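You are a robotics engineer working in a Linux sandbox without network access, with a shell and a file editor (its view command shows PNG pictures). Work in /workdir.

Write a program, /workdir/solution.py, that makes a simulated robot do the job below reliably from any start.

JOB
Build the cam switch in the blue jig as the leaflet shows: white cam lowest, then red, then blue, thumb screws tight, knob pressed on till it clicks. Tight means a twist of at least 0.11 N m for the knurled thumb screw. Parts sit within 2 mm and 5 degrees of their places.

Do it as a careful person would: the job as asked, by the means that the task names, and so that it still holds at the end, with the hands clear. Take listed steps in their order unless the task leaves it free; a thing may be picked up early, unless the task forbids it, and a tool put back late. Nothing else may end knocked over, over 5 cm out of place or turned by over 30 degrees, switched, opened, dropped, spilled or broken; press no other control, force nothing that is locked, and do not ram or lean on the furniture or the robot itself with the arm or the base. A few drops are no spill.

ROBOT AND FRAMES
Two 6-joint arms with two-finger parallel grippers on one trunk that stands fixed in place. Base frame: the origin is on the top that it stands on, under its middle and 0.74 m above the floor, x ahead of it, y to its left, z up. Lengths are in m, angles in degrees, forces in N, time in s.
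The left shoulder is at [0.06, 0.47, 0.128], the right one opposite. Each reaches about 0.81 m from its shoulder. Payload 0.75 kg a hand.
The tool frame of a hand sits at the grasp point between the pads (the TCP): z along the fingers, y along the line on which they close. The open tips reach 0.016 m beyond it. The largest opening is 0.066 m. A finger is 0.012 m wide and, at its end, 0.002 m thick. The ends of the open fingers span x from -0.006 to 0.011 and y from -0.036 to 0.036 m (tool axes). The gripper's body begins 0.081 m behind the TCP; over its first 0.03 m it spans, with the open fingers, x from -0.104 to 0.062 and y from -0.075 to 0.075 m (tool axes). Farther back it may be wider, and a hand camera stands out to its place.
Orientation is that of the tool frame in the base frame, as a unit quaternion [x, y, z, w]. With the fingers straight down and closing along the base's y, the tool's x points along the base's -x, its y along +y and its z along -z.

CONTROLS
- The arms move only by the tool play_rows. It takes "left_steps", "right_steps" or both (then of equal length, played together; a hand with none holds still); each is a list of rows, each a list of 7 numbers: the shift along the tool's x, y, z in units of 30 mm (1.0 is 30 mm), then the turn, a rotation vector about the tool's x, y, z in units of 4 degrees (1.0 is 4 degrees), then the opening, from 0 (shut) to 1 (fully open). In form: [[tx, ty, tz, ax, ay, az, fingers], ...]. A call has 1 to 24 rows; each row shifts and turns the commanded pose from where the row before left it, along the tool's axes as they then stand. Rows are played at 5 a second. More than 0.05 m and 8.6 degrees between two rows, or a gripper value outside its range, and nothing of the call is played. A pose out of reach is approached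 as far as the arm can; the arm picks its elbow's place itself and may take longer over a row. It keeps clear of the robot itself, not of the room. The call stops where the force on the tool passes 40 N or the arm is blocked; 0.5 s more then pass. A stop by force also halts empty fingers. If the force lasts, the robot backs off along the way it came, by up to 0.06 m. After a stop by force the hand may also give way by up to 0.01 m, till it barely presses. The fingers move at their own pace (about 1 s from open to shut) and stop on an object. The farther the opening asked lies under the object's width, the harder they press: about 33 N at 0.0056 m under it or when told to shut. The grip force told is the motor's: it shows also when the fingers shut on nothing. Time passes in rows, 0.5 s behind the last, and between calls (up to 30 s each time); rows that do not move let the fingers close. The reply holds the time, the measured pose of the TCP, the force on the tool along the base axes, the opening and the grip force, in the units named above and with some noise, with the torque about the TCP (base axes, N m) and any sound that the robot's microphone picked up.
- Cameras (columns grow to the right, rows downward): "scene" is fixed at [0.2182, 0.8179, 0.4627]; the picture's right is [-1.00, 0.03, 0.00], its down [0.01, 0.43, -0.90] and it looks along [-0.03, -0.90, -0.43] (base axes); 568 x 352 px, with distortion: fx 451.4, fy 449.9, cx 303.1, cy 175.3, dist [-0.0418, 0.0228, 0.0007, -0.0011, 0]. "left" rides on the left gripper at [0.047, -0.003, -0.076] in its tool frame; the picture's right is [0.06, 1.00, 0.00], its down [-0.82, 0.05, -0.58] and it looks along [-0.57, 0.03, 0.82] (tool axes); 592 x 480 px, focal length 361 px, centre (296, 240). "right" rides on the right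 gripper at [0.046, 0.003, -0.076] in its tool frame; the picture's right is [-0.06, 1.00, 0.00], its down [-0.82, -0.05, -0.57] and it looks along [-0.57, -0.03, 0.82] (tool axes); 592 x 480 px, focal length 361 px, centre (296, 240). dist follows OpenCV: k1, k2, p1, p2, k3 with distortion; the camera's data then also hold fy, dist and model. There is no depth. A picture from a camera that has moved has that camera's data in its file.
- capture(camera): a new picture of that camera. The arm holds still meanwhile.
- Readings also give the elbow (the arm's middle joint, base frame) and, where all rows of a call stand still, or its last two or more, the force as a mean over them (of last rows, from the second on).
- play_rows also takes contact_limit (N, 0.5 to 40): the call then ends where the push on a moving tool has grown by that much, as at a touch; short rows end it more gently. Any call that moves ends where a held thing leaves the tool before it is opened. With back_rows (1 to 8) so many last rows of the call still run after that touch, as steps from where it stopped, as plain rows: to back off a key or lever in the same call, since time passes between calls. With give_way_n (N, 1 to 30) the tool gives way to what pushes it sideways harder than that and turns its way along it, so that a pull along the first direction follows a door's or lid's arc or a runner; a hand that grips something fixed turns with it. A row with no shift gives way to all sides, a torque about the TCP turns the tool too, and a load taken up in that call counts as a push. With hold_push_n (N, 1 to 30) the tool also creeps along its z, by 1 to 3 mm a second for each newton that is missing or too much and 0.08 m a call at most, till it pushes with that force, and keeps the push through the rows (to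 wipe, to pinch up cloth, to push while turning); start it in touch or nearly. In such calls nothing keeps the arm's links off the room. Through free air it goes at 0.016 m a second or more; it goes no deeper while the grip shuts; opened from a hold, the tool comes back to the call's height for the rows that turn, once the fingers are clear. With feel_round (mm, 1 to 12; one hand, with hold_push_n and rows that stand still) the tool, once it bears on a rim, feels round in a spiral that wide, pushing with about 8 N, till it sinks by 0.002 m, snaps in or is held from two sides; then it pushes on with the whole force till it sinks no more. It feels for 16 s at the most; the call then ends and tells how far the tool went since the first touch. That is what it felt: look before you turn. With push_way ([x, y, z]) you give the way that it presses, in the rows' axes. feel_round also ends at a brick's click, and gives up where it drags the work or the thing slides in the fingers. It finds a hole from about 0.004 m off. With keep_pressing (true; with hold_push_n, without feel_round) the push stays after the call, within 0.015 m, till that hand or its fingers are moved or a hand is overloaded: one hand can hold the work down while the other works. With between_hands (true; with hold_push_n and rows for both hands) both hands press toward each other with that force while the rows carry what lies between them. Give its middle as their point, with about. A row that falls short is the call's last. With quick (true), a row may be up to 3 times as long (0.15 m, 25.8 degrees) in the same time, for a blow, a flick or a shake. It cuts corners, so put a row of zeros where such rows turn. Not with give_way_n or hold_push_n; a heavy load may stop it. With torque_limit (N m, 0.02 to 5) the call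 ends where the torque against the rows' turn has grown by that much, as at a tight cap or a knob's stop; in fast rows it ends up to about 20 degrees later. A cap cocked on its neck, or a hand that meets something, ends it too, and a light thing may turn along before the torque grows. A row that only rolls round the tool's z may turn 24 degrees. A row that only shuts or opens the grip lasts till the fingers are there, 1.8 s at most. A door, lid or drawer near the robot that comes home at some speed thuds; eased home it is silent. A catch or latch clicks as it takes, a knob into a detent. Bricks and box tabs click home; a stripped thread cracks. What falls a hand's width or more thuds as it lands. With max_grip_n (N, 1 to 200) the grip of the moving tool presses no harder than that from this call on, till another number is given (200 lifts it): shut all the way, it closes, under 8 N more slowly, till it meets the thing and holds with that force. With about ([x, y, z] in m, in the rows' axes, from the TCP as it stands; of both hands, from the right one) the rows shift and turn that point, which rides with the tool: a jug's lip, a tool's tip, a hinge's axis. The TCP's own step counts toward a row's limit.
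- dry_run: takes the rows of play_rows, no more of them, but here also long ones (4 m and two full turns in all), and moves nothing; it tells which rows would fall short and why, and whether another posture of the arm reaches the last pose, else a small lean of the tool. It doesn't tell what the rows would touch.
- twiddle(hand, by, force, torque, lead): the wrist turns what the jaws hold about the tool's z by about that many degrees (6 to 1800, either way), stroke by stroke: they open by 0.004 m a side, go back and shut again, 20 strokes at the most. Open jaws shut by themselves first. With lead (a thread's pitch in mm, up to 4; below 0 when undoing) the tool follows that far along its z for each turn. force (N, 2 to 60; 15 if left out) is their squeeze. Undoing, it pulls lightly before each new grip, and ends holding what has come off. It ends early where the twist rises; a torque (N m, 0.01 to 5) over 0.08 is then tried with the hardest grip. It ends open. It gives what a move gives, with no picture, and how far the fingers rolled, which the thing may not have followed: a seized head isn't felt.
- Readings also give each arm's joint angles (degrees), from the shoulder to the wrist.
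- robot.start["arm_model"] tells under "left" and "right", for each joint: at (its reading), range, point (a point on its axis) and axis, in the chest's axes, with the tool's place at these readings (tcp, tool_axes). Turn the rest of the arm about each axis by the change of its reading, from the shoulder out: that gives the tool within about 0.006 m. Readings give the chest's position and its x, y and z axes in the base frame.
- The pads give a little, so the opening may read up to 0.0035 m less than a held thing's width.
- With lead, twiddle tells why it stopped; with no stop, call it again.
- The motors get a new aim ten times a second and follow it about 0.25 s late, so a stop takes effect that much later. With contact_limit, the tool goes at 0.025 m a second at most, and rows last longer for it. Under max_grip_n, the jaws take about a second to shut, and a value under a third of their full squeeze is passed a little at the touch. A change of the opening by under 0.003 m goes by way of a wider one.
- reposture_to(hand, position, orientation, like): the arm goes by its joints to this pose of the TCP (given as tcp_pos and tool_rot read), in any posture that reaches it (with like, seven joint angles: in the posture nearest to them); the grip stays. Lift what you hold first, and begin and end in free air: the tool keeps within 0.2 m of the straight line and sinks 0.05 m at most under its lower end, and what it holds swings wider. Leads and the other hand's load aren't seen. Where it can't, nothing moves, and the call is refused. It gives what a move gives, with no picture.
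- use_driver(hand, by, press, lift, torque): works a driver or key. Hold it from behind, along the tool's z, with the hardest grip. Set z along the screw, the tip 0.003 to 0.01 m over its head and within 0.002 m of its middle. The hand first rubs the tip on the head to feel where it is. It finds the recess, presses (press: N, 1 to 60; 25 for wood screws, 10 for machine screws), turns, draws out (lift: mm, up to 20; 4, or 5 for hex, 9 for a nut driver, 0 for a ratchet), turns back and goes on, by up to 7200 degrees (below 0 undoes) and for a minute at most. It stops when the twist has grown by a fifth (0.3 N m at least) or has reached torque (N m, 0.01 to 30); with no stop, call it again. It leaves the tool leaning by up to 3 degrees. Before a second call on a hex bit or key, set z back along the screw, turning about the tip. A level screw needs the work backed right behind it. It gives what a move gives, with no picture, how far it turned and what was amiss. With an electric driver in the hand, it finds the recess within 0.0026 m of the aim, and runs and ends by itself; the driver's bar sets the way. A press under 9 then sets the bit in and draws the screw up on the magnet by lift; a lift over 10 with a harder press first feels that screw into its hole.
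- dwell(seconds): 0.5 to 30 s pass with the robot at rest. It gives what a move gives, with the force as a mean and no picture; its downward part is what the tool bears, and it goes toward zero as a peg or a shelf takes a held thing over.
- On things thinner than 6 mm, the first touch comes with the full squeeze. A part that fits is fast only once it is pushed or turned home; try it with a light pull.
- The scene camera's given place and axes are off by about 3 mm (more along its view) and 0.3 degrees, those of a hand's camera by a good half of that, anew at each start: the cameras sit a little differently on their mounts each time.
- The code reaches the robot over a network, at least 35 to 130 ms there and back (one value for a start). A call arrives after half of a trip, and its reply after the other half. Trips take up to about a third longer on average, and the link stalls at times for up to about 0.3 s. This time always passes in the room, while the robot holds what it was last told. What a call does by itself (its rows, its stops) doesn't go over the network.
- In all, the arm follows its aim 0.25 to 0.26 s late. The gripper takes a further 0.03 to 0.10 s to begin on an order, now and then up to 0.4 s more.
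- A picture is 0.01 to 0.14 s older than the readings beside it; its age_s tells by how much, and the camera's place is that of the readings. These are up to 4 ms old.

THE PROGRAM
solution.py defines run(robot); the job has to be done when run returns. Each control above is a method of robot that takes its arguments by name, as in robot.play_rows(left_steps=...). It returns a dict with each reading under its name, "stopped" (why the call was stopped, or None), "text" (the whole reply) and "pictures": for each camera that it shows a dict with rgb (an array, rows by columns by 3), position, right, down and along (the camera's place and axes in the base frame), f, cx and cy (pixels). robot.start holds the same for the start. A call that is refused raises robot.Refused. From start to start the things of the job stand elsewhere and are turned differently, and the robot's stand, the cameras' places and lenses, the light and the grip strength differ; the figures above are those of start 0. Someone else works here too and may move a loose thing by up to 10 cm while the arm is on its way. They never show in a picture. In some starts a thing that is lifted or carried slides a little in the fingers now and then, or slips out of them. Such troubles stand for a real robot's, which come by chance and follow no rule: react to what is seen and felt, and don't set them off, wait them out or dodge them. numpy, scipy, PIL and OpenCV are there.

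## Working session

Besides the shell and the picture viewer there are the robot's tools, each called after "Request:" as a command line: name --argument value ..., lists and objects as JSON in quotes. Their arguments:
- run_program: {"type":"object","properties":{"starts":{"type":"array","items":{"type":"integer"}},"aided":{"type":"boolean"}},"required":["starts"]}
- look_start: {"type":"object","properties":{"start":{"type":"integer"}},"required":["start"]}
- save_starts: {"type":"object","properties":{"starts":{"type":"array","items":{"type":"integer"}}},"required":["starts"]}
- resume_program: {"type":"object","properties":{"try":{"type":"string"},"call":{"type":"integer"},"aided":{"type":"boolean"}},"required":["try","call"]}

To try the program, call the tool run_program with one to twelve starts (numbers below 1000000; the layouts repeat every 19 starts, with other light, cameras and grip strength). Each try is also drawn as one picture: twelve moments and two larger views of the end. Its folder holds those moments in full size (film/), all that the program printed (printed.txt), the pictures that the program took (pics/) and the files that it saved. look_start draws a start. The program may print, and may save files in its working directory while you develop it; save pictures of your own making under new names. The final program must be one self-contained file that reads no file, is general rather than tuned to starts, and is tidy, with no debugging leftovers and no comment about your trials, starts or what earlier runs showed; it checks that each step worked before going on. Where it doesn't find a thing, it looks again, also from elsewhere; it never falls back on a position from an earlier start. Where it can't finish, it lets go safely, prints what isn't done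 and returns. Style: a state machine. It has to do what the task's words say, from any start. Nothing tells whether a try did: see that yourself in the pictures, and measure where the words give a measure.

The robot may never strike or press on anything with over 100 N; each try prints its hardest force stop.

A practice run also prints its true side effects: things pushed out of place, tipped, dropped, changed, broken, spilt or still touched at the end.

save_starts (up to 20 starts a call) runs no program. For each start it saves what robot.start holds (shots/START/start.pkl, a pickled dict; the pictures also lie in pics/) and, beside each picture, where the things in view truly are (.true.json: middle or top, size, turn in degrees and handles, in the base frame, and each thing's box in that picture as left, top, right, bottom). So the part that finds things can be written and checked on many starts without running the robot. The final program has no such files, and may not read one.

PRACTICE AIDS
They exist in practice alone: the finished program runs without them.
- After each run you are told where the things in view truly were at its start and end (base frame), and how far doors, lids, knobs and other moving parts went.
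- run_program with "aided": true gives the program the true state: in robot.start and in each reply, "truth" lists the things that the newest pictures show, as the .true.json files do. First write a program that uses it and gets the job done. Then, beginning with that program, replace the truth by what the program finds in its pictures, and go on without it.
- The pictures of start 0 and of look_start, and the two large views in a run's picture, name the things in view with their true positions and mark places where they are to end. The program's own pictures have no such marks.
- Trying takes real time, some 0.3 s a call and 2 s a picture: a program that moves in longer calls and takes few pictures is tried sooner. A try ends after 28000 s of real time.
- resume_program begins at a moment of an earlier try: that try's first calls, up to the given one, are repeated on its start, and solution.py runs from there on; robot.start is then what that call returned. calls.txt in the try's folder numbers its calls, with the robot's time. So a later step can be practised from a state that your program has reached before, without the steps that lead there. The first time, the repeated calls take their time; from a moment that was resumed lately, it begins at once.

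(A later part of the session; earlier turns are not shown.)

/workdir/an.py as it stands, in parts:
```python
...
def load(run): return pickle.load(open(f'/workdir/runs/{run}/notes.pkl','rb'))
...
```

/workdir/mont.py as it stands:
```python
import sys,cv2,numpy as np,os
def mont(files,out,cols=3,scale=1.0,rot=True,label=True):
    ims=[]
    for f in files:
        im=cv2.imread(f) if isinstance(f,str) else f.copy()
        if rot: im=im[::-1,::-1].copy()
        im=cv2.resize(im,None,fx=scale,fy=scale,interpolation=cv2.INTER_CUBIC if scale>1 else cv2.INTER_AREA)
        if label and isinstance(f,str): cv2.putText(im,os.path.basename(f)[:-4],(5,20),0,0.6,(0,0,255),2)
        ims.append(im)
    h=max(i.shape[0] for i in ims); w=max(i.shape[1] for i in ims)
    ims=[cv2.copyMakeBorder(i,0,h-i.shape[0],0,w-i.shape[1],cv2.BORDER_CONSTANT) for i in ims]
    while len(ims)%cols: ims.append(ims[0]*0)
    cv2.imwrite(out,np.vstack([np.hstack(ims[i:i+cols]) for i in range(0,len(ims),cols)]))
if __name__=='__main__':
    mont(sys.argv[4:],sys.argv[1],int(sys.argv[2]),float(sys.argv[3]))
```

```bash
cd /workdir && export OMP_NUM_THREADS=1; python an.py 030_start70 17-17 | grep -v "^ \[" | cut -c1-420 | sed -n 4,40p; cat > _q.py <<'E'
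import pickle,glob,numpy as np,collections
S=collections.defaultdict(list)
for f in sorted(glob.glob('runs/0[23][370]_start*/notes.pkl')):
    N,C=pickle.load(open(f,'rb')); prev=None
    for n in N:
        if n[3]=='state': before,prev=prev,n[0]
        if n[0]=='check' and n[3]=='fit' and n[4]=='placed':
            nm=n[6][0][0]
            if before=='release': S[nm].append(n[8])
            else: print(f[5:-10],n[1],nm,'after',before,f'#{n[5]} {n[8]:.2f} {n[9]:.0f}',n[11][:3].round(1))
for k,v in S.items(): print(k,len(v),np.round(sorted(v)[:5],2),round(np.median(v),2))
E
python _q.py
```

```text
[17 run_down t1050 c931] stroke 33.2 0.3 242.9 [-0.1 -0.  -0.7] 14.5 0.0  0 242.9 stroke 32.8 0.3 242.7 [-0.   0.3 -0.8] 14.3 0.1  0 485.6 stroke 33.0 0.3 243.1 [ 0.1  0.3 -0.9] 14.5 0.0  0 728.7 stroke 33.1 0.3 242.7 [-0.2  0.3 -0.8] 14.6 0.0  0 971.4 stroke 33.3 0.3 242.7 [ 0.1  0.4 -0.2] 14.5 0.0  0 1214.1 stroke 33.1 0.3 242.8 [-0.7  0.2 -0.2] 14.5 0.1  0 1456.9 stroke 33.0 0.3 243.1 [-0.4  0.4 -0.1] 14.2 0.0  0 
[17 leave_head t1129 c976]
[17 choose t1134 c981] cost 124.1 right screw at [ 255. -123.] tilt 30 w15.6 o27.6
[17 approach t1145 c987] #990screw 0.64/55[-2.5 -2.6  0.   0.   0.   0. ]
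[17 grasp t1149 c990] s1.0@18 s1.0@18 sink111.2>112.2F-0 grip 14.4 33.3 [-2.   2.3 -1.   0.6  0.3 -0.3]
[17 lift t1156 c994] #996held 0.73/107[ 7.2  1.3 -0.5  0.7 -3.  -0.6]
[17 bring t1159 c996] #999held 0.74/122[ 0.1  0.2 -0.2  0.4 -0.  -0.3] #999stack 0.94/90
[17 align t1164 c1000] #1001held 0.84/121[ 0.1  0.2 -0.2  0.4 -0.  -0.3] #1001stack 0.88/142 s1.8@1 s1.8@1 s1.0 s0.5 s0.3 #1005held 0.81/121[ 0.1  0.2 -0.2  0.4 -0.  -0.3] #1005stack 0.93/103 s0.7@5 s0.7@5 s1.9 s1.0 s0.1 s0.3 s0.9 s0.9 s1.7 s0.3 #1014held 0.78/122[-0.1  0.1 -0.2  0.3  0.1 -0.2] #1014stack 0.91/109 s0.6@4 s0.6@4
[17 insert t1173 c1014] sink108.0>110.4F-0 sink103.2>110.0F15 inserted 85.0 9 #1019held 0.63/115[-0.1 -0.6 -1.6 -0.2  1.4  0. ]
[17 align t1178 c1019] #1020held 0.62/119[-0.1 -0.  -0.   0.   0.1 -0. ] #1020stack 0.90/133 s1.2@1 s1.2@1 s1.2 s1.7 s2.6 s1.0 s2.9 s0.6 s1.1 s1.1 #1029held 0.61/119[ 0.1 -0.1 -0.  -0.1  0.   0. ] #1029stack 0.91/114 s1.0@2 s1.0@2 s0.9 s1.4 s1.4 s0.6 s3.1 s1.4 s0.4 s0.4 #1038held 0.62/119[ 0.  -0.2 -0.  -0.1  0.   0.1] #1038stack 0.92/104 s0.3@4 s0.3@4
[17 insert t1191 c1038] sink108.0>108.7F-1 sink103.2>107.9F14 inserted 82.9 9 doubt 0.6 0.6 [-4.  -0.5 -0.  -0.   0.   0. ] #1043held 0.62/112[ 0.2 -0.7 -0.1 -0.4 -0.   0.1]
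[17 align t1196 c1043] #1044held 0.61/121[ 0.1  0.1 -0.1  0.1 -0.1 -0.1] #1044stack 0.95/88 s1.0@5 s1.0@5 s1.3 s0.3 s0.5 s0.7 s0.4 #1050held 0.61/121[ 0.1  0.1 -0.1  0.1 -0.1 -0.1] #1050stack 0.94/92 s0.1@5 s0.1@5
[17 insert t1201 c1050] sink108.0>108.3F3 sink103.2>107.6F12 sink98.4>107.2F15 inserted 82.2 9 doubt 0.7 0.7 [-8.8  0.3  0.4  0.   0.1 -0. ] #1056held 0.73/105[ 0.2  0.1 -0.1 -0.1  0.  -0.1]
[17 align t1207 c1056] #1057held 0.64/119[-0.1  0.1 -0.1  0.1 -0.1 -0.1] #1057stack 0.91/107 s1.1@2 s1.1@2 s0.7 s1.4 s0.5 #1061held 0.64/119[ 0.1  0.1 -0.1  0.1 -0.2 -0.1] #1061stack 0.94/99 s0.7@5 s0.7@5 s0.6 s0.5 #1064held 0.62/119[-0.1  0.1 -0.1  0.2 -0.1 -0.1] #1064stack 0.94/92 s0.7@4 s0.7@4 s1.2 s0.6 s0.6 s1.5 s1.6 s1.5 s1.4 s1.2 #1073held 0.64/119[ 0.1  0.  -0.1  0.1 -0.2 -0.1] #1073stack 0.95/86 s1.3@6 s1.3@6
[17 insert t1223 c1080] sink108.0>107.1F0 sink103.2>100.9F5 sink98.4>97.3F6 sink88.9>87.3F5 sink79.3>76.8F1 sink69.7>69.1F6 sink60.2>59.9F5 sink50.6>51.2F5 sink41.1>42.4F5 sink31.5>33.3F6 inserted 8.4 9
[17 release t1235 c1090]
[17 check t1241 c1095] #1096stack 0.62/1234 #1096placed 0.17/71[ 0.1  0.2 14.  -0.   0.   0. ] #1103stack 0.65/2430 #1103placed 0.24/56[-0.6 -0.3  5.   0.  -0.1  1.1] #1106stack 0.65/1762 #1106placed 0.43/41[-0.3  0.4 -2.9 -0.  -0.   0.7]
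[17 choose t1258 c1106]
[17 seek t1258 c1106] #1109screw 0.07/55[ 2.4  0.5 -0.  -0.   0.   0. ] #1109screw 0.00/55[ 1.1  0.8 -0.  -0.   0.   0. ] agreed screw 0.0 None agreed screw 0.0 None agreed screw 0.0 None #1136screw 0.00/50[ 0.1  0.  -0.  -0.   0.  -0. ] agreed screw 0.0 None agreed screw 0.0 None agreed screw 0.0 None agreed screw 0.0 None agreed screw 0.0 None agreed screw 0.0 None agreed screw 0.0 None agreed screw 0.0 None agreed
[17 choose t1889 c1407]
[17 seek t1889 c1407] #1413screw 0.14/55[ 8.6 -5.4 -0.1  0.   0.  -0. ] #1413screw 0.00/55[0. 0. 0. 0. 0. 0.] agreed screw 0.0 None agreed screw 0.0 None #1434screw 0.11/50[ 7.8 -6.9 -0.1  0.   0.   0. ] agreed screw 0.0 None agreed screw 0.0 None agreed screw 0.0 None agreed screw 0.0 None agreed screw 0.0 None agreed screw 0.0 None agreed screw 0.0 None agreed screw 0.0 None #1527screw 0.06/55[-2.1  3.2 -0.  -0.  -
[17 choose t2331 c1612] cost 29.1 right screw at [372. -45.] tilt 38 w15.6 o27.198044272506017
[17 approach t2331 c1614] #1617placed 0.36/150[ 0.4  9.5 -0.7  1.7 -1.1 -0. ]
[17 choose t2338 c1617] cost 54.1 right screw at [372. -45.] tilt 38 w15.6 o27.198044272506017
[17 approach t2338 c1619] #1622placed 0.36/151[ 0.8  9.4 -1.   1.8 -1.1 -0. ]
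[17 choose t2342 c1622]
[17 seek t2342 c1622] agreed screw 0.0 None agreed screw 0.0 None agreed screw 0.0 None agreed screw 0.0 None agreed screw 0.0 None agreed screw 0.0 None #1688screw 0.05/55[-4.8 -0.4 -0.   0.  -0.  -0. ] #1688screw 0.26/54[-4.5 -3.1 -0.   0.  -0.   0. ] agreed screw 0.0 None agreed screw 0.0 None #1709screw 0.06/55[-1.3  3.1 -0.  -0.  -0.   0. ] #1709screw 0.08/55[ 3.4 -3.9  0.   0.   0.  -0. ] agreed screw 0.0 None 
[17 choose t3061 c1947]
[17 give_up t3061 c1947]
[17 finish t3061 c1947]
027_start37 1 deck after mend #98 0.29 872 [ 0.2 -1.7  1. ]
027_start37 1 deck after mend #105 0.36 922 [ 0.3 -2.9  4. ]
027_start37 1 deck after mend #108 0.28 899 [0.3 1.3 2. ]
030_start69 5 deck after mend #268 0.37 845 [-0.5 -0.7 -3.2]
030_start69 5 deck after mend #271 0.32 921 [0.8 0.6 2. ]
030_start69 5 deck after mend #274 0.36 883 [ 0.8 -1.2  3. ]
030_start69 14 star wheel after mend #669 0.28 245 [-0.4  0.3  4.2]
030_start69 14 star wheel after mend #675 0.26 248 [-0.6 -0.1 12.4]
030_start69 14 star wheel after mend #678 0.29 204 [ 0.1 -0.4 -1.3]
030_start70 4 white cam after mend #205 0.44 111 [-0.5  0.  -3.4]
030_start70 4 white cam after mend #208 0.43 127 [ 0.5 -0.   4.6]
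030_start70 4 white cam after mend #211 0.40 136 [-0.1 -0.6  2.1]
030_start70 5 deck after mend #297 0.42 932 [ 2.2 -0.2 11.6]
030_start70 5 deck after mend #300 0.36 794 [ 0.2 -1.  -7. ]
030_start70 5 deck after mend #303 0.39 891 [ 0.8 -0.9  4.5]
030_start70 13 housing after mend #728 0.29 701 [-1.9  1.3 -6.6]
030_start70 13 housing after mend #731 0.29 732 [0.5 0.6 1.3]
030_start70 13 housing after mend #734 0.29 734 [ 0.1 -0.2  1.8]
030_start71 0 foot after mend #73 0.43 710 [-1.3  0.2  1.3]
030_start71 1 deck after mend #101 0.28 914 [-1.1 -2.1  4.4]
030_start71 1 deck after mend #104 0.25 911 [-1.2 -1.5 -2.7]
030_start71 1 deck after mend #107 0.20 928 [ 1.9  1.  10.1]
030_start72 5 deck after mend #250 0.37 925 [-3.2 -0.3  8.1]
030_start72 5 deck after mend #253 0.29 921 [-1.6 -1.3  6.3]
030_start72 5 deck after mend #256 0.32 915 [ 0.1 -0.6 -3.5]
030_start73 5 deck after mend #240 0.38 916 [-4.  -0.3  6.9]
030_start73 5 deck after mend #243 0.33 919 [ 1.9 -0.7  2.2]
030_start73 5 deck after mend #246 0.32 856 [ 0.1 -0.7 -4.3]
030_start73 15 plate after mend #650 0.69 463 [-1.2  0.3 -5.9]
030_start73 15 plate after mend #653 0.31 446 [ 0.   0.1 -2.8]
030_start73 15 plate after mend #656 0.25 515 [-1.9  1.2  2.4]
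030_start74 5 deck after mend #251 0.43 911 [ 0.5 -1.3 -3. ]
030_start74 5 deck after mend #254 0.40 924 [-1.4 -2.2  5. ]
030_start74 5 deck after mend #257 0.37 858 [ 0.1 -0.6 -3.5]
030_start74 14 star wheel after mend #603 0.36 241 [-0.   0.5  1.3]
030_start74 14 star wheel after mend #609 0.28 249 [ 0.1 -0.3 12.3]
030_start74 14 star wheel after mend #612 0.36 243 [-0.  -0.4 12.3]
030_start74 18 dial ring after mend #1216 0.24 215 [-0.1 -0.1  7.3]
030_start74 18 dial ring after mend #1222 0.22 193 [-0.8  1.2  3.1]
030_start74 18 dial ring after mend #1225 0.25 209 [-0.8 -0.8  5.2]
030_start75 1 deck after mend #106 0.33 882 [ 1.6 -1.7  4. ]
030_start75 1 deck after mend #112 0.34 923 [-0.  -3.   4.7]
030_start75 1 deck after mend #115 0.28 899 [0.8 0.5 0.1]
030_start75 8 red cam after mend #394 0.56 139 [-0.1 -0.7  6.7]
030_start75 8 red cam after mend #397 0.47 131 [ 0.  -0.1  2.7]
030_start75 14 star wheel after mend #593 0.37 242 [ 0.2 -0.6  0.9]
030_start75 14 star wheel after mend #596 0.34 264 [0.4 0.  8.7]
030_start75 14 star wheel after mend #599 0.32 243 [ 0.9 -0.3 10.4]
030_start76 4 white cam after mend #211 0.39 140 [0.3 0.4 4.1]
030_start76 4 white cam after mend #214 0.42 137 [-0.6  0.7  5.7]
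030_start76 4 white cam after mend #217 0.41 133 [-1.1 -0.6  5.8]
030_start76 5 deck after mend #330 0.38 922 [-2.8 -0.3  6.6]
030_start76 5 deck after mend #333 0.36 920 [-0.3 -0.3 -1.9]
030_start76 5 deck after mend #336 0.38 919 [-0.4 -0.2 -2. ]
030_start76 15 plate after mend #670 0.53 420 [-1.1  1.2 -2.8]
030_start76 15 plate after mend #673 0.36 422 [-0.4 -0.  -2.2]
030_start76 15 plate after mend #676 0.27 515 [-0.5  0.5  0.9]
030_start77 0 foot after mend #74 0.38 752 [1.4 0.2 1.4]
030_start77 0 foot after mend #77 0.37 886 [-3.4 -1.9 14.4]
030_start77 0 foot after mend #80 0.41 894 [-2.2  2.6  8.2]
030_start77 15 plate after mend #662 0.51 420 [ 0.3 -0.1 -6.4]
030_start77 15 plate after mend #665 0.31 503 [-1.4 -0.2  1.2]
030_start77 15 plate after mend #668 0.48 475 [-1.6  0.2 -4. ]
030_start78 1 deck after mend #104 0.33 919 [-1.2 -1.9  3.1]
030_start78 1 deck after mend #107 0.33 876 [-0.6 -0.9 -3.4]
030_start78 1 deck after mend #110 0.28 886 [-1.4  0.8  3.6]
030_start78 9 deck after mend #608 0.39 902 [-0.3 -0.2 -2.2]
030_start78 9 deck after mend #611 0.29 896 [ 0.3 -0.  -1.6]
030_start78 9 deck after mend #614 0.33 911 [-0.3 -0.2 -1.3]
030_start78 19 knob after mend #1394 0.23 279 [ 0.5 -0.2  6.2]
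030_start78 19 knob after mend #1401 0.29 284 [-0.2  0.1  1.1]
030_start78 19 knob after mend #1404 0.22 278 [-0.5 -0.7  7.7]
030_start79 0 foot after mend #74 0.35 707 [ 0.6 -0.4 -2.4]
030_start79 0 foot after mend #77 0.41 896 [-1.9 -2.7 10.4]
030_start79 0 foot after mend #80 0.40 801 [-0.1  2.   2.1]
030_start79 14 star wheel after mend #567 0.36 185 [ 0.   0.2 -5.1]
030_start79 14 star wheel after mend #573 0.29 252 [-0.6 -0.1 11.5]
030_start79 14 star wheel after mend #576 0.33 250 [-0.7 -0.9  8.6]
030_start79 18 dial ring after mend #1176 0.22 216 [ 0.3 -0.2  6.8]
030_start79 18 dial ring after mend #1182 0.27 215 [-0.3 -0.7 11.2]
030_start79 18 dial ring after mend #1185 0.22 208 [1.  0.5 4.9]
030_start81 0 foot after mend #74 0.23 810 [-0.5 -1.1  3.8]
030_start81 0 foot after mend #81 0.45 866 [0.6 2.1 4.8]
030_start81 0 foot after mend #84 0.32 852 [ 0.3 -1.   6.9]
030_start81 15 plate after mend #752 0.55 396 [ 0.  -0.  -6.5]
030_start81 15 plate after mend #758 0.37 458 [ 0.5 -1.5 -3.5]
030_start81 15 plate after mend #761 0.51 475 [-1.3  0.6 -3.3]
foot 34 [0.66 0.67 0.69 0.69 0.69] 0.75
deck 106 [0.34 0.37 0.4  0.64 0.64] 0.77
white cam 35 [0.69 0.73 0.75 0.76 0.76] 0.81
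red cam 35 [0.66 0.68 0.69 0.69 0.69] 0.72
blue cam 32 [0.69 0.71 0.73 0.73 0.74] 0.77
housing 32 [0.64 0.67 0.68 0.68 0.69] 0.75
star wheel 32 [0.67 0.67 0.68 0.69 0.69] 0.75
plate 31 [0.78 0.79 0.8  0.8  0.8 ] 0.83
screw 64 [0.15 0.17 0.24 0.36 0.41] 0.74
dial ring 26 [0.89 0.89 0.89 0.89 0.9 ] 0.92
knob 26 [0.65 0.71 0.72 0.72 0.72] 0.75
```

```bash
cd /workdir && ls && wc -l src/*.py && ls runs | tail -20
```

```text
_a.py
_b.py
_b2.py
_c.py
_e.py
_p.py
_q.py
_r.py
an.py
build.py
crop.py
da.out
da.pkl
da.py
dd.py
dev.py
drops.pkl
dropx.py
ed.py
exp
fullx.py
keep_022.py
keep_023.py
layers.py
mont.py
odd.py
off.py
pics
plot.py
pmodels.py
refit.py
rescx.py
rp.py
rs.py
runs
shapefit.py
shots
sk.py
solution.py
src
src_022
src_023
src_025
src_026a
src_027
src_028
src_029
st.py
start0
tools.py
v
wayx.py
   250 src/arm.py
   155 src/astray.py
   238 src/bench.py
    56 src/devtools.py
   168 src/find.py
   217 src/geom.py
   757 src/job.py
    38 src/kin.py
    74 src/model.py
    96 src/parts.py
   249 src/room.py
   165 src/track.py
  2463 total
028_start61
028_start62
028_start63
028_start64
028_start65
028_start66
028_start67
028_start68
030_start69
030_start70
030_start71
030_start72
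030_start73
030_start74
030_start75
030_start76
030_start77
030_start78
030_start79
030_start81
```

```bash
cd /workdir && cat src/job.py
```

```text
# ---------------------------------------------------------------- the job

Plan = namedtuple('Plan', 'cost arm thing hold opening seat')
Turning = namedtuple('Turning', 'screw tight')
SURVEY = [(25, 290, 25), (55, 370, 0), (85, 290, 0), (100, 170, 0), (55, 200, 10)]
SPOTS = [np.array([x, y, 0.0]) for x in (10, 150, 290) for y in (-330, -210, -90, 90, 210, 330)]
ATTEMPTS, PATIENCE = 12, 1500
HEAD_WIDTH, HEAD_OPENING = 15.6, 20.2
RUN_DOWN, HOME, TIGHT = 2110, 2600, 0.11
TURNINGS = [[Turning(0, False)], [Turning(1, True), Turning(0, True), Turning(1, True)]]
JUST_TAKEN = np.array([2, 0.4, 0.6, 0.01, 0.01, 0.02])
STEADY = np.array([1, 0.3, 0.25, 0.005, 0.005, 0.01])
SLID = np.array([4, 0.4, 4, 0.012, 0.12, 0.02])


def hovering(pick):
    """From where the hand looks at what it is about to take."""
    return raised(pick, 17) @ pose((0, 0, -28))


def lookout(arm, angle, reach, turn):
    """From where a hand looks over the table, so many degrees inward and mm away from its shoulder."""
    heading = -arm.side * np.radians(angle)
    position = arm.model.shoulder * (1, 1, 0) + (reach * np.cos(heading), reach * np.sin(heading), 190)
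    return nudged(hanging(position, heading - arm.side * np.radians(turn)), [0, 0, 0, 0, 0.21, 0])


def crowding(room):
    """The cost of having only so many mm of room."""
    return 0.0 if room > 10 else 0.5 * (10 - room) + 4 * max(0, 4 - room) + 15 * max(0, 2 - room)


def strain(arm, tool):
    """The cost of a posture: an arm stretched, a wrist turned far, or the hand close to the mast."""
    joints = arm.model.joints(tool)
    if joints is None:
        return np.inf
    told, roll = links(arm.model.shoulder, joints - arm.lags.mean(0))[0], np.degrees(abs(joints[5]))
    room = clearance(np.array([carry(place, OPEN_HAND) for place in (tool, told)]), BODY).min()
    stretch = max(0.0, 60 - np.degrees(joints[2])) / 3
    return stretch + max(0.0, roll - 45) / 15 + max(0.0, roll - 150) + crowding(room - 2) if room > -2 else np.inf


class Screw:
    """A thumb screw in its hole, and by how many degrees the fingers have turned it."""

    def __init__(self, seat):
        self.seat, self.turned = seat, 0.0


class Builder:
    """The state machine: each state does one thing, checks it and returns the next state."""

    def __init__(self, robot):
        self.link = Link(robot)
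        self.arms = [Arm(self.link, hand) for hand in ('left', 'right')]
        self.bench = Bench([arm.model for arm in self.arms])
        self.views, self.failed, self.screws, self.turnings = [], [], [], []
        self.plan = self.held = self.target = self.seat = self.centre = self.rolls = None
        self.last_seen, self.handled = np.array([150.0, 0.0, 0.0]), False
        self.attempts = self.hitches = self.searches = self.last_success = 0

    def run(self):
        state = self.survey
        while state is not None:
            note_state(self, state)  #dev
            try:
                state = state()
            except (self.link.robot.Refused, ValueError, ArithmeticError, cv2.error):
                note('refused', traceback.format_exc()[-400:])  #dev
                state = self.after_failure(state)

    def after_failure(self, state):
        """Where to go on when a call was refused or a picture could not be worked out."""
        self.attempts += 1
        for arm in self.arms:
            arm.sure_of_aim = False
        if state in (self.give_up, self.finish):
            return None
        if self.is_stuck() or not self.bench.things:
            return self.give_up
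        return self.choose if self.held is None else self.mend

    def succeed(self):
        self.attempts, self.failed, self.handled, self.last_success = 0, [], False, self.link.reading['time']

    def is_stuck(self):
        return self.attempts > ATTEMPTS or self.link.reading['time'] > self.last_success + PATIENCE

    @property
    def step(self):
        return STEPS[len(self.bench.built)]

    # -- getting about

    def way(self, arm, goal, onward=()):
        """A route to a pose, and through others after it, that the robot would follow; or None."""
        if not arm.sure_of_aim:
            arm.regain_aim()
        points = hand_points(max(arm.opening(), arm.grip))
        if self.held is not None and arm is self.plan.arm:
            points = np.vstack([points, carry(self.held, SHAPES[self.step.name].points[::5])])
        beyond = [arm.model.joints(place) for place in onward]
        if any(joints is None for joints in beyond):
            return None
        tried = routes(arm, goal, points, self.bench.obstacles(), self.bench.ground)
        return next((path for path in tried if arm.allows(path + beyond)), None)

    def travel(self, arm, goal):
        path = self.way(arm, goal)
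        return path is not None and arm.follow(path, 40, 1)

    def park(self, arm):
        goal = hanging((290, 450 * arm.side, 200), 0)
        for rise in (np.clip(175 - arm.tool()[2, 3], 5, 50), 30):
            if np.linalg.norm((arm.tool() - goal)[:3, 3]) > 40:
                arm.move(raised(arm.tool(), rise), 20)
                self.travel(arm, goal)

    def make_way(self, arm):
        for other in self.arms:
            if other is not arm:
                self.park(other)

    def visit(self, arm, point, back=45, height=150, turn=0):
        """Takes a hand to where its camera has a point in view; tells whether it got there."""
        toward = point - arm.model.shoulder
        heading = np.arctan2(toward[1], toward[0]) + np.radians(turn)
        return self.travel(arm, hanging((point[0], point[1], height), heading) @ pose((back, 0, 0)))

    def view_of(self, point, turn=0):
        """A view of a point from the nearer hand that gets there, or None."""
        for arm in sorted(self.arms, key=lambda arm: np.linalg.norm(point - arm.model.shoulder)):
            self.make_way(arm)
            if any(self.visit(arm, point, back, 140 + point[2] / 2, turn) for back in (45, 80, 115)):
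                return arm.look()
        return None

    # -- planning

    def room_at(self, pick, thing, opening):
        return clearance(carry(pick, hand_points(round(opening))), self.bench.obstacles(thing, pick))

    def plans_with(self, cost, arm, thing, hold):
        """Plans that take a thing in this way, one for each way round that it fits its seat."""
        step, pick = self.step, thing.pose @ hold.taking
        cost += strain(arm, pick)
        if cost > 300 or any(arm.model.joints(place) is None for place in (hovering(pick), raised(pick, 65))):
            return
        openings = [min(hold.span + spare, FULL_OPENING) for spare in (12, 7)]
        rooms = [crowding(self.room_at(pick, thing, opening)) + 3 * k for k, opening in enumerate(openings)]
        opening = openings[int(np.argmin(rooms))]
        cost += min(rooms) + min(30, self.bench.ground.intrusion(carry(pick, OPEN_HAND)) / 2)
        cost += 25 * sum(np.abs(gap(pick, other) / (15, 15, 15, 0.2, 0.2, 0.2)).max() < 1 for other in self.failed)
        if min(rooms) > 100:
            return
        if hold.makeshift:
            yield Plan(cost, arm, thing, hold, opening, None)
            return
        for extra, seat in self.seats(arm, hold.keeping, hold.width):
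            yield Plan(cost + extra, arm, thing, hold, opening, seat)

    def seats(self, arm, keeping, width):
        """The ways round that the part fits its seat and the arm gets it there, each with its cost."""
        step = self.step
        standing = [obstacle for name, place in self.bench.stack()
                    if name == 'screw' or name == 'star wheel' and step.name == 'screw'
                    for obstacle in obstacles_of(name, place, name == 'star wheel')]
        for turn in {'foot': (0,), 'screw': range(0, 360, 30)}.get(step.name, (0, 180)):
            seat = upright(step.seat, np.radians(turn))
            put = self.bench.jig @ seat @ keeping
            cost = strain(arm, put) + strain(arm, raised(put, step.mouth + 26))
            cost += crowding(clearance(carry(put, hand_points(width + 8)), standing))
            if cost < 200:
                yield cost, seat

    def plans(self, things):
        """Ways to take one of these things, the cheapest first; those by the mast or the growing stack go early."""
        options, waiting = [], []
        for arm, thing in product(self.arms, things):
            reach, from_jig, from_mast = (np.linalg.norm(thing.pose[:2, 3] - point[:2])
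                                          for point in (arm.model.shoulder, self.bench.jig[:3, 3], 0 * Z))
            cost = reach / 40 + min(from_jig, 130) / 4 + 2.5 * np.clip(from_mast - 95, 0, 25)
            holds = rescue_holds(thing.name, thing.pose) if thing.astray else []
            holds += holds_for(thing.name) * (not thing.astray or tip_of(thing.pose) < 6)
            options += [(cost + hold.cost, arm, thing, hold) for hold in holds]
        for option in sorted(options, key=lambda option: option[0]):
            while waiting and waiting[0].cost < option[0] + 5:
                yield waiting.pop(0)
            waiting = sorted(waiting + list(self.plans_with(*option)), key=lambda plan: plan.cost)
        yield from waiting

    def first_feasible(self, plans):
        """The cheapest plan that the robot would follow; each pose is asked about only once."""
        answers = {}

        def reachable(arm, *poses):
            key = (arm.hand, poses[-1].round(2).tobytes())
            if key not in answers:
                self.make_way(arm)
                answers[key] = self.way(arm, poses[0], poses[1:]) is not None
            return answers[key]

        for plan in plans:
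            pick = plan.thing.pose @ plan.hold.taking
            if len(answers) > 100:
                break
            if reachable(plan.arm, hovering(pick), raised(pick, 17), pick):
                put = None if plan.hold.makeshift else self.bench.jig @ plan.seat @ plan.hold.keeping
                if put is None or reachable(plan.arm, raised(put, self.step.mouth + 25), put):
                    return plan
        return None

    def free_places(self, arm):
        """Poses of the tool that put the held part on bare table, the handiest first."""
        name, obstacles, found = self.step.name, self.bench.obstacles() + BODY, []
        rest = resting(name, inverse(self.held), self.target)
        points = np.vstack([OPEN_HAND, carry(self.held, SHAPES[name].points[::5])])
        for x, y, turn in product(range(60, 340, 35), range(-330, 340, 35), np.radians(range(0, 360, 30))):
            place = upright((x, y, 0), turn) @ rest
            tool = place @ inverse(self.held)
            if self.bench.ground.is_bare(np.array([x, y])) and math.hypot(x, y) > 130 and arm.model.joints(tool) is not None:
                placed = carry(tool, points)
                cost = np.linalg.norm((tool - arm.tool())[:2, 3]) / 15 + strain(arm, tool) + self.bench.ground.intrusion(placed)
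                if 45 < tip_of(rest) < 110:
                    next_pick = holding_at(carry(place, CORES[name] * Z), math.degrees(math.atan2(*-place[1::-1, 2])), -45)
                    cost += min(strain(arm, next_pick), 60) + crowding(clearance(carry(next_pick, OPEN_HAND), obstacles) - 8)
                found.append((cost + 2 * max(0.0, 25 - clearance(placed, obstacles)), tool))
        return [tool for _, tool in sorted(found, key=lambda entry: entry[0])[:25]]

    # -- seeing

    def fit_held(self, view, spread=STEADY):
        """Brings the held part's pose in the hand up to date; tells whether it was seen."""
        members, guess = [(SHAPES[self.step.name], np.eye(4))], inverse(view.mount) @ self.held
        axes = np.kron(np.eye(2), self.held[:3, :3])
        tight, loose = (axes.T @ np.diag(1 / np.square(sizes)) @ axes for sizes in (spread, SLID))
        fit = best_of(fit_edges(view, members, guess, tight, (), (5, 3, 2), start)
                      for start in (guess, slide(view, members, guess, 8)[1]))
        moved = np.linalg.norm(gap(guess, fit.place)[:3]) > (0.5 if spread is STEADY else 2.5)
        if moved or fit.score < 0.6:
            tipped = [inverse(view.mount) @ pose((0, 0, 12 + down), rotation_of(Y * tip)) @ pose((0, 0, -12)) @ self.held
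                      for down, tip in product((0, 3, 6), np.radians([0, 4, -4, 9, -9, 15, -15]))]
            other = best_of(fit_edges(view, members, guess, loose, (), (5, 3, 2), slide(view, members, start, 20)[1])
                            for start in tipped)
            note('doubt', fit.score, other.score, gap(self.held, view.mount @ other.place))  #dev
            fit = other if other.score > fit.score + 0.02 + 0.5 * np.linalg.norm(gap(fit.place, other.place)[3:]) else fit
        if self.step.name == 'screw' and not self.plan.thing.astray:
            fit.place = tipped_screw(view, fit.place, guess, 1.3 if spread is STEADY else 0.3 * (spread is SLID))
        note_fit(view, 'held', members, fit, (), gap(guess, fit.place))  #dev
        if fit.score > 0.5 and (spread is not STEADY or np.linalg.norm(gap(guess, fit.place)[:3]) > 0.5):
            self.held = view.mount @ fit.place
        return fit.score > 0.45

    def sight_seat(self):
        """Looks at the held part and the stack together; the seat's pose as this arm reckons it, or None."""
        view = self.plan.arm.look()
        if not self.holding() or not self.fit_held(view):
            return None
        blockers = [(SHAPES[self.step.name], inverse(view.mount) @ self.held)]
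        stack = self.bench.find_stack(view, blockers)
        if stack.score < 0.35 and stack.count > 300:
            return None
        if stack.score < 0.42 or stack.count < 120:
            stack.place = view.place(self.bench.jig)
        if not self.bench.wanted('plate'):
            stack = self.bench.find_top(view, stack, blockers)
        seat = view.camera() @ stack.place @ self.plan.seat
        if self.step.name == 'screw':
            seat = seat @ upright((0, 0, 0), yaw_of(inverse(seat) @ self.plan.arm.tool() @ self.held))
        return seat

    def fit_apart(self, view, place, doubt):
        """The fit of the part to be taken, when it stands in the holder or lies astray."""
        thing = self.plan.thing
        if thing.in_holder:
            return self.bench.find_screw(view, place)
        fit = fit_astray(view, thing.name, place, doubt * np.array([1, 1, 1, 0.005, 0.005, 0.005]), self.bench.scene(thing))
        note_fit(view, 'placed', [(SHAPES[thing.name], np.eye(4))], fit, (), gap(view.place(place), fit.place))  #dev
        fit.score *= overlap(thing.name, view.camera() @ fit.place, self.bench.scene(thing)) < 0.5
        return fit

    def holding(self):
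        opening, hold = self.plan.arm.opening(), self.plan.hold
        if hold.makeshift:
            span = span_of(self.step.name, hold.taking)
            return max(3, span - 15 if self.step.name in LARGE else 0) < opening < span + 5
        return abs(opening + 1.2 - hold.width) < 2.5
< truncated lines 290-453 >
...2)
        if not arm.poise(pose(up * straight) @ pick, np.eye(4), clear + 2 - straight):
            return self.let_go
        view = arm.look()
        if thing.astray:
            fit = self.fit_apart(view, self.target, 1)
        elif thing.in_holder:
            fit = best_fit(view, 'screw head', [view.place(self.target)], 3, np.array([3, 3, 0.5, 1e-3, 1e-3, 1e-3]))
        else:
            fit = best_fit(view, thing.name, [view.place(self.target)], 3, np.array([3, 3, 0.7, 0.006, 0.006, 0.05]))
        note_fit(view, 'near', [(SHAPES[thing.name], np.eye(4))], fit, (), gap(view.place(self.target), fit.place))  #dev
        if fit.score < 0.4:
            return self.let_go
        self.target = view.camera() @ fit.place
        pick = self.target @ hold.taking
        arm.settle(pose(up * straight) @ pick, over=clear - 3 - straight, within=1.1, turn=1.5, lean=1.2, tries=4)
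        if not arm.settle(pose(up * straight) @ pick, within=2.2, turn=5, lean=3, tries=0):
            return self.let_go
        start, arc, self.handled = arm.joints(), arm.tool()[2, 3] - pick[2, 3] - (straight or -3), True
        arm.sink(start, pick[2, 3], arc=arc, pace=6, up=up)
        over = arm.tool()[2, 3] - pick[2, 3]
        if 1.2 < over < 6 and arm.sure_of_aim:
            arm.sink(start, pick[2, 3] - min(over, 3), arc=arc, up=up)
        if arm.tool()[2, 3] - pick[2, 3] > 4:
            return self.let_go
        held, nominal = inverse(arm.tool()) @ self.target, inverse(hold.keeping)
        tipped = vector_of(held[:3, :3] @ nominal[:3, :3].T)[1]
        self.held = pose((held[0, 3], nominal[1, 3], held[2, 3]), rotation_of(Y * tipped) @ nominal[:3, :3])
        arm.set_grip(0)
        note('grip', arm.opening(), arm.reading('gripper_force'), gap(nominal, held))  #dev
        return self.lift if self.holding() else self.let_go

    def lift(self):
        """Lifts what the fingers hold, and lets go of it if it does not come."""
        arm, thing, before = self.plan.arm, self.plan.thing, self.plan.arm.tool()
        arm.move(pose(55 * self.target[:3, 2] if thing.in_holder else 25 * Z) @ before, 6 if thing.astray else 12, 1)
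        if arm.tool()[2, 3] < before[2, 3] + 5:
            thing.misses += 1
            return self.let_go
        self.bench.things.remove(thing)
        if self.holding() and self.plan.hold.makeshift:
            return self.set_down
        return self.bring if self.holding() and self.fit_held(arm.look(), JUST_TAKEN) else self.mend

    def let_go(self):
        """Leaves the part where it lies, to try another way."""
        arm = self.plan.arm
        self.failed.append(self.target @ self.plan.hold.taking)
        self.held = None
        arm.set_grip(self.plan.opening)
        arm.move(hovering(arm.tool()), 10)
        return self.choose

    # -- states: placing

    def bring(self):
        """Carries the part to its seat, the way round that suits how it now lies in the hand."""
        arm, keeping, seat = self.plan.arm, inverse(self.held), None
        for _, way_round in sorted(self.seats(arm, keeping, self.plan.hold.width), key=lambda entry: entry[0]):
            put = self.bench.jig @ way_round @ keeping
            path = self.way(arm, raised(put, self.step.mouth + 22), [put])
            if path is not None:
                self.plan = self.plan._replace(seat=way_round)
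                seat = self.sight_seat() if arm.follow(path, 40, 1) else None
                break
        if seat is None or not arm.poise(raised(seat, self.step.mouth - 1), self.held, 10):
            return self.mend
        return self.align

    def align(self):
        """Looks and corrects till the part hangs over its seat; after misses it aims a little aside."""
        arm = self.plan.arm
        aside = 0.9 * (self.hitches > 1) * np.array([np.cos(2.4 * self.hitches), np.sin(2.4 * self.hitches), 0])
        for _ in range(5):
            self.seat = self.sight_seat()
            if self.seat is None:
                return self.mend
            goal = raised(self.seat, self.step.mouth - 1) @ pose(aside)
            if arm.settle(goal, self.held, 2.5, 0.65, 0.8, 1.0, 0):
                break
            arm.settle(goal, self.held, 4)
        return self.insert if self.holding() and arm.settle(goal, self.held, 0, 2, 3, 3, 0) else self.mend

    def insert(self):
        """Lowers the part in small steps, and backs off if it stops short of its seat."""
        arm, step = self.plan.arm, self.step
        start, level = arm.joints(), self.seat[2, 3]
        lowest = carry(inverse(self.held), [(-3, 0, TIP), (9, 0, TIP)])[:, 2].min()
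        floor = {'bridge': step.mouth - lowest, 'screw': 9, 'knob': 5}.get(step.name, 0)
        arc = (arm.tool() @ self.held)[2, 3] - level - step.mouth + 3
        depths = np.linspace(step.mouth - 3, floor - 2.5, int((step.mouth - floor) / 5) + 2)
        self.link.sounds = ''
        for depth in np.r_[depths[:-1][:3], depths[4:-1:2], depths[-1]]:
            arm.sink(start, level + depth, self.held, arc)
            height = (arm.tool() @ self.held)[2, 3] - level
            if height > depth + 4.5 or not self.holding():
                break
        note('inserted', height, floor)  #dev
        if not self.holding():
            return self.mend
        if height < floor + 2.5:
            return self.press if step.name == 'knob' else self.release
        self.hitches += 1
        arm.move(raised(arm.tool(), step.mouth + 8 - height), 8)
        if self.hitches > 6 or not arm.poise(raised(self.seat, step.mouth - 1), self.held, 10):
            return self.mend
        if step.name == 'screw':
            self.fit_held(arm.look(), SLID)
        return self.align

    def has_clicked(self):
        return 'snap' in self.link.sounds or 'click' in self.link.sounds

    def press(self):
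        """Presses the knob on till it clicks."""
        arm = self.plan.arm
        for force in (22, 28, 30, 30):
            if not self.has_clicked():
                arm.play([arm.aim] * 12, hold_push_n=force)
                arm.aim, arm.sure_of_aim = arm.told_tool(), False
                note('press', self.link.sounds, (arm.tool() @ self.held)[2, 3])  #dev
        if not self.has_clicked():
            print('The knob was pressed on, but was not heard to click.')
        return self.release

    def withdraw(self, opening):
        """Opens the fingers and takes the hand up to where it sees what it held."""
        arm = self.plan.arm
        if arm.sure_of_aim:
            arm.play(arm.aims([arm.command_for(arm.joints(), np.zeros(6))], 5))
        arm.set_grip(opening)
        self.held = None
        arm.move(raised(arm.tool(), 26), 8)
        arm.grip = FULL_OPENING
        for back in (40, 20, 0):
            path = arm.line(raised(arm.tool(), max(28, 18 - back * arm.tool()[2, 0])) @ pose((back, 0, 0)))
            if path and arm.allows(path):
                arm.follow(path, 15, 1)
                break

    def release(self):
        self.withdraw(self.plan.hold.width + (6 if self.step.name == 'screw' else 8))
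        return self.check

    def check(self):
        """Counts the part as built if a picture shows it in its seat; a screw stands proud till it is turned."""
        name, seat = self.step.name, self.plan.seat
        self.last_seen = (self.bench.jig @ seat)[:3, 3]
        if self.is_seated(name, seat, 9 * (name == 'screw')):
            self.bench.built.append((name, seat))
            self.succeed()
            if name == 'screw':
                self.screws.append(Screw(levelled(seat, seat[2, 3])))
                self.turnings = list(TURNINGS[len(self.screws) - 1])
        return self.choose

    # -- states: tightening

    def reach_head(self):
        """Sets a hand's fingers, straight down, round the head of the screw that is to be turned."""
        seat, plans = self.screws[self.turnings[0].screw].seat, []
        for arm, heading in product(self.arms, np.radians(range(0, 360, 20))):
            hold = hanging((0, 0, 96 + TIP), heading)
            tool = self.bench.jig @ seat @ hold
            if all(arm.model.joints(raised(tool, by)) is not None for by in (0, 40)):
                cost = strain(arm, tool) - min(clearance(carry(tool, OPEN_HAND), BODY), 70) / 4 + 6 * (arm is not self.plan.arm)
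                plans.append(Plan(cost, arm, None, Hold(0, HEAD_WIDTH, HEAD_WIDTH, hold, hold, False), HEAD_OPENING + 1.5, seat))
        for self.plan in sorted(plans, key=lambda plan: plan.cost):
            arm, tool = self.plan.arm, self.bench.jig @ seat @ self.plan.hold.taking
            self.make_way(arm)
            if self.way(arm, raised(tool, 36), [tool]) is not None and self.travel(arm, raised(tool, 36)):
                break
        else:
            return self.give_up
        arm.grip = self.plan.opening
        arm.poise(tool, np.eye(4), 22)
        note_truth(self)  #dev
        view = arm.look()
        stack = self.bench.find_stack(view)
        tool = (view.camera() @ stack.place if stack.score > 0.42 else self.bench.jig) @ seat @ self.plan.hold.taking
        arm.settle(tool, over=15, within=0.7, turn=3, lean=1.2)
        start = arm.joints()
        for by in (10, 5, 1.5):
            arm.sink(start, tool[2, 3] + by, arc=25)
            if arm.tool()[2, 3] > tool[2, 3] + by + 4.5:
                return self.leave_head
        self.target = pose(tool[:3, 3], arm.tool()[:3, :3])
        self.centre, self.rolls = arm.command_for(arm.model.joints(self.target), np.zeros(6))[:5], arm.free_roll()
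        return self.run_down

    def take_head(self, angle):
        """Opens the fingers, rolls them back to an angle and shuts them on the head; tells whether they hold it."""
        arm = self.plan.arm
        arm.set_grip(HEAD_OPENING)
        off = (arm.tool() - self.target)[:3, 3]
        if not arm.sure_of_aim:
            arm.regain_aim()
        elif np.linalg.norm(off[:2]) > 1.8 or abs(off[2]) > 2.5:
            self.centre += np.clip(0.4 * (arm.model.joints(self.target) - arm.joints())[:5], -0.003, 0.003)
        arm.play(arm.aims([np.r_[self.centre, arm.joints()[5]]], 5))
        return arm.roll(angle, 23, torque_limit=0.3) and arm.set_grip(0) and self.holding()

    def stroke(self, length, pace, torque=0.3):
        """Takes the head and turns it by so many degrees at most; tells whether it resisted, or None if it was not held."""
        arm, screw = self.plan.arm, self.screws[self.turnings[0].screw]
        middle, half = np.mean(self.rolls), min(np.ptp(self.rolls), np.radians(length)) / 2
        if not self.take_head(middle - half):
            return None
        before = arm.joints()[5]
        arm.roll(middle + half, pace, torque_limit=torque)
        screw.turned += max(np.degrees(arm.joints()[5] - before), 20)
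        note('stroke', arm.reading('gripper_force'), torque, np.degrees(arm.joints()[5] - before), (arm.tool() - self.target)[:3, 3], arm.opening(), arm.reading('wrist_torque')[2], (self.link.reading['stopped'] or '')[30:55], self.turnings[0].screw, screw.turned)  #dev
        return 'torque' in (self.link.reading['stopped'] or '')

    def run_down(self):
        """Turns the screw in with long strokes till its head is just clear of the plate, which one tight screw would tip."""
        turning = self.turnings[0]
        screw = self.screws[turning.screw]
        while screw.turned < RUN_DOWN - 20:
            if self.stroke(RUN_DOWN - screw.turned, 18) is None:
                return self.leave_head
        if turning.tight:
            return self.tighten
        self.turnings.pop(0)
        self.succeed()
        return self.leave_head

    def tighten(self):
        """Turns the screw home in short strokes, till it is felt to resist and seen to be down."""
        screw = self.screws[self.turnings[0].screw]
        for _ in range(max(3, int((HOME - screw.turned) / 60))):
            if self.stroke(60, 10) is None:
                return self.leave_head
        felt = [self.stroke(55, 2.5, TIGHT) for _ in range(2)]
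        if not all(felt) and not (any(felt) and self.stroke(55, 2.5, TIGHT)):
            if screw.turned < 2 * HOME:
                return self.tighten
            print('A thumb screw was turned far enough to be tight, but was not felt to resist.')
        self.stroke(30, 8, 0.5)
        self.withdraw(HEAD_OPENING)
        if self.is_seated('screw', screw.seat, 0.7):
            self.turnings.pop(0)
            self.succeed()
        return self.choose

    def leave_head(self):
        self.withdraw(HEAD_OPENING)
        return self.choose

    # -- states: when something is amiss

    def mend(self):
        """After a hitch on the way: goes on if the part is still held well."""
        arm = self.plan.arm
        self.hitches += 1
        self.last_seen = (arm.tool() @ self.held)[:3, 3]
        arm.set_grip(0)
        if arm.opening() < 3:
            self.withdraw(self.plan.hold.width + 8)
            seat = self.plan.seat
            over_seat = seat is not None and math.dist(self.last_seen[:2], (self.bench.jig @ seat)[:2, 3]) < 20
            return self.check if over_seat else self.choose
        arm.move(raised(arm.tool(), 10), 8, 1)
        if self.hitches < (14 if self.step.name == 'screw' else 6) and self.holding() and not self.plan.hold.makeshift and self.fit_held(arm.look(), SLID):
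            return self.bring
        return self.set_down if self.hitches > 1 else self.mend

    def put_on_table(self):
        """Stands the held part on a free spot; tells whether it did."""
        arm = self.plan.arm
        in_reach = (tool for tool in self.free_places(arm) if self.way(arm, raised(tool, 30), [tool]) is not None)
        for tool in islice(in_reach, 3):
            if self.travel(arm, raised(tool, 30)):
                start = arm.joints()
                for by in (14, 7, 2, -2):
                    arm.sink(start, tool[2, 3] + by, arc=0)
                    if arm.tool()[2, 3] > tool[2, 3] + by + 3.5:
                        break
                self.last_seen = (tool @ self.held)[:3, 3]
                if tip_of(tool @ self.held) < 10:
                    self.bench.expect(self.step.name, levelled(tool @ self.held))
                self.withdraw(arm.opening() + 12)
                return True
        return False

    def set_down(self):
        """Puts the part down, to take it anew."""
        self.failed.append(self.target @ self.plan.hold.taking)
        return self.choose if self.put_on_table() else self.give_up

    def give_up(self):
        undone = ['tightening the screws'] * bool(self.turnings) + [step.name for step in STEPS[len(self.bench.built):]]
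        print('Not done:', ', '.join(undone))
        if self.held is not None and not self.put_on_table():
            self.withdraw(FULL_OPENING)
        return self.finish

    def finish(self):
        for arm in self.arms:
            self.park(arm)
        return None


def run(robot):
    Builder(robot).run()
```

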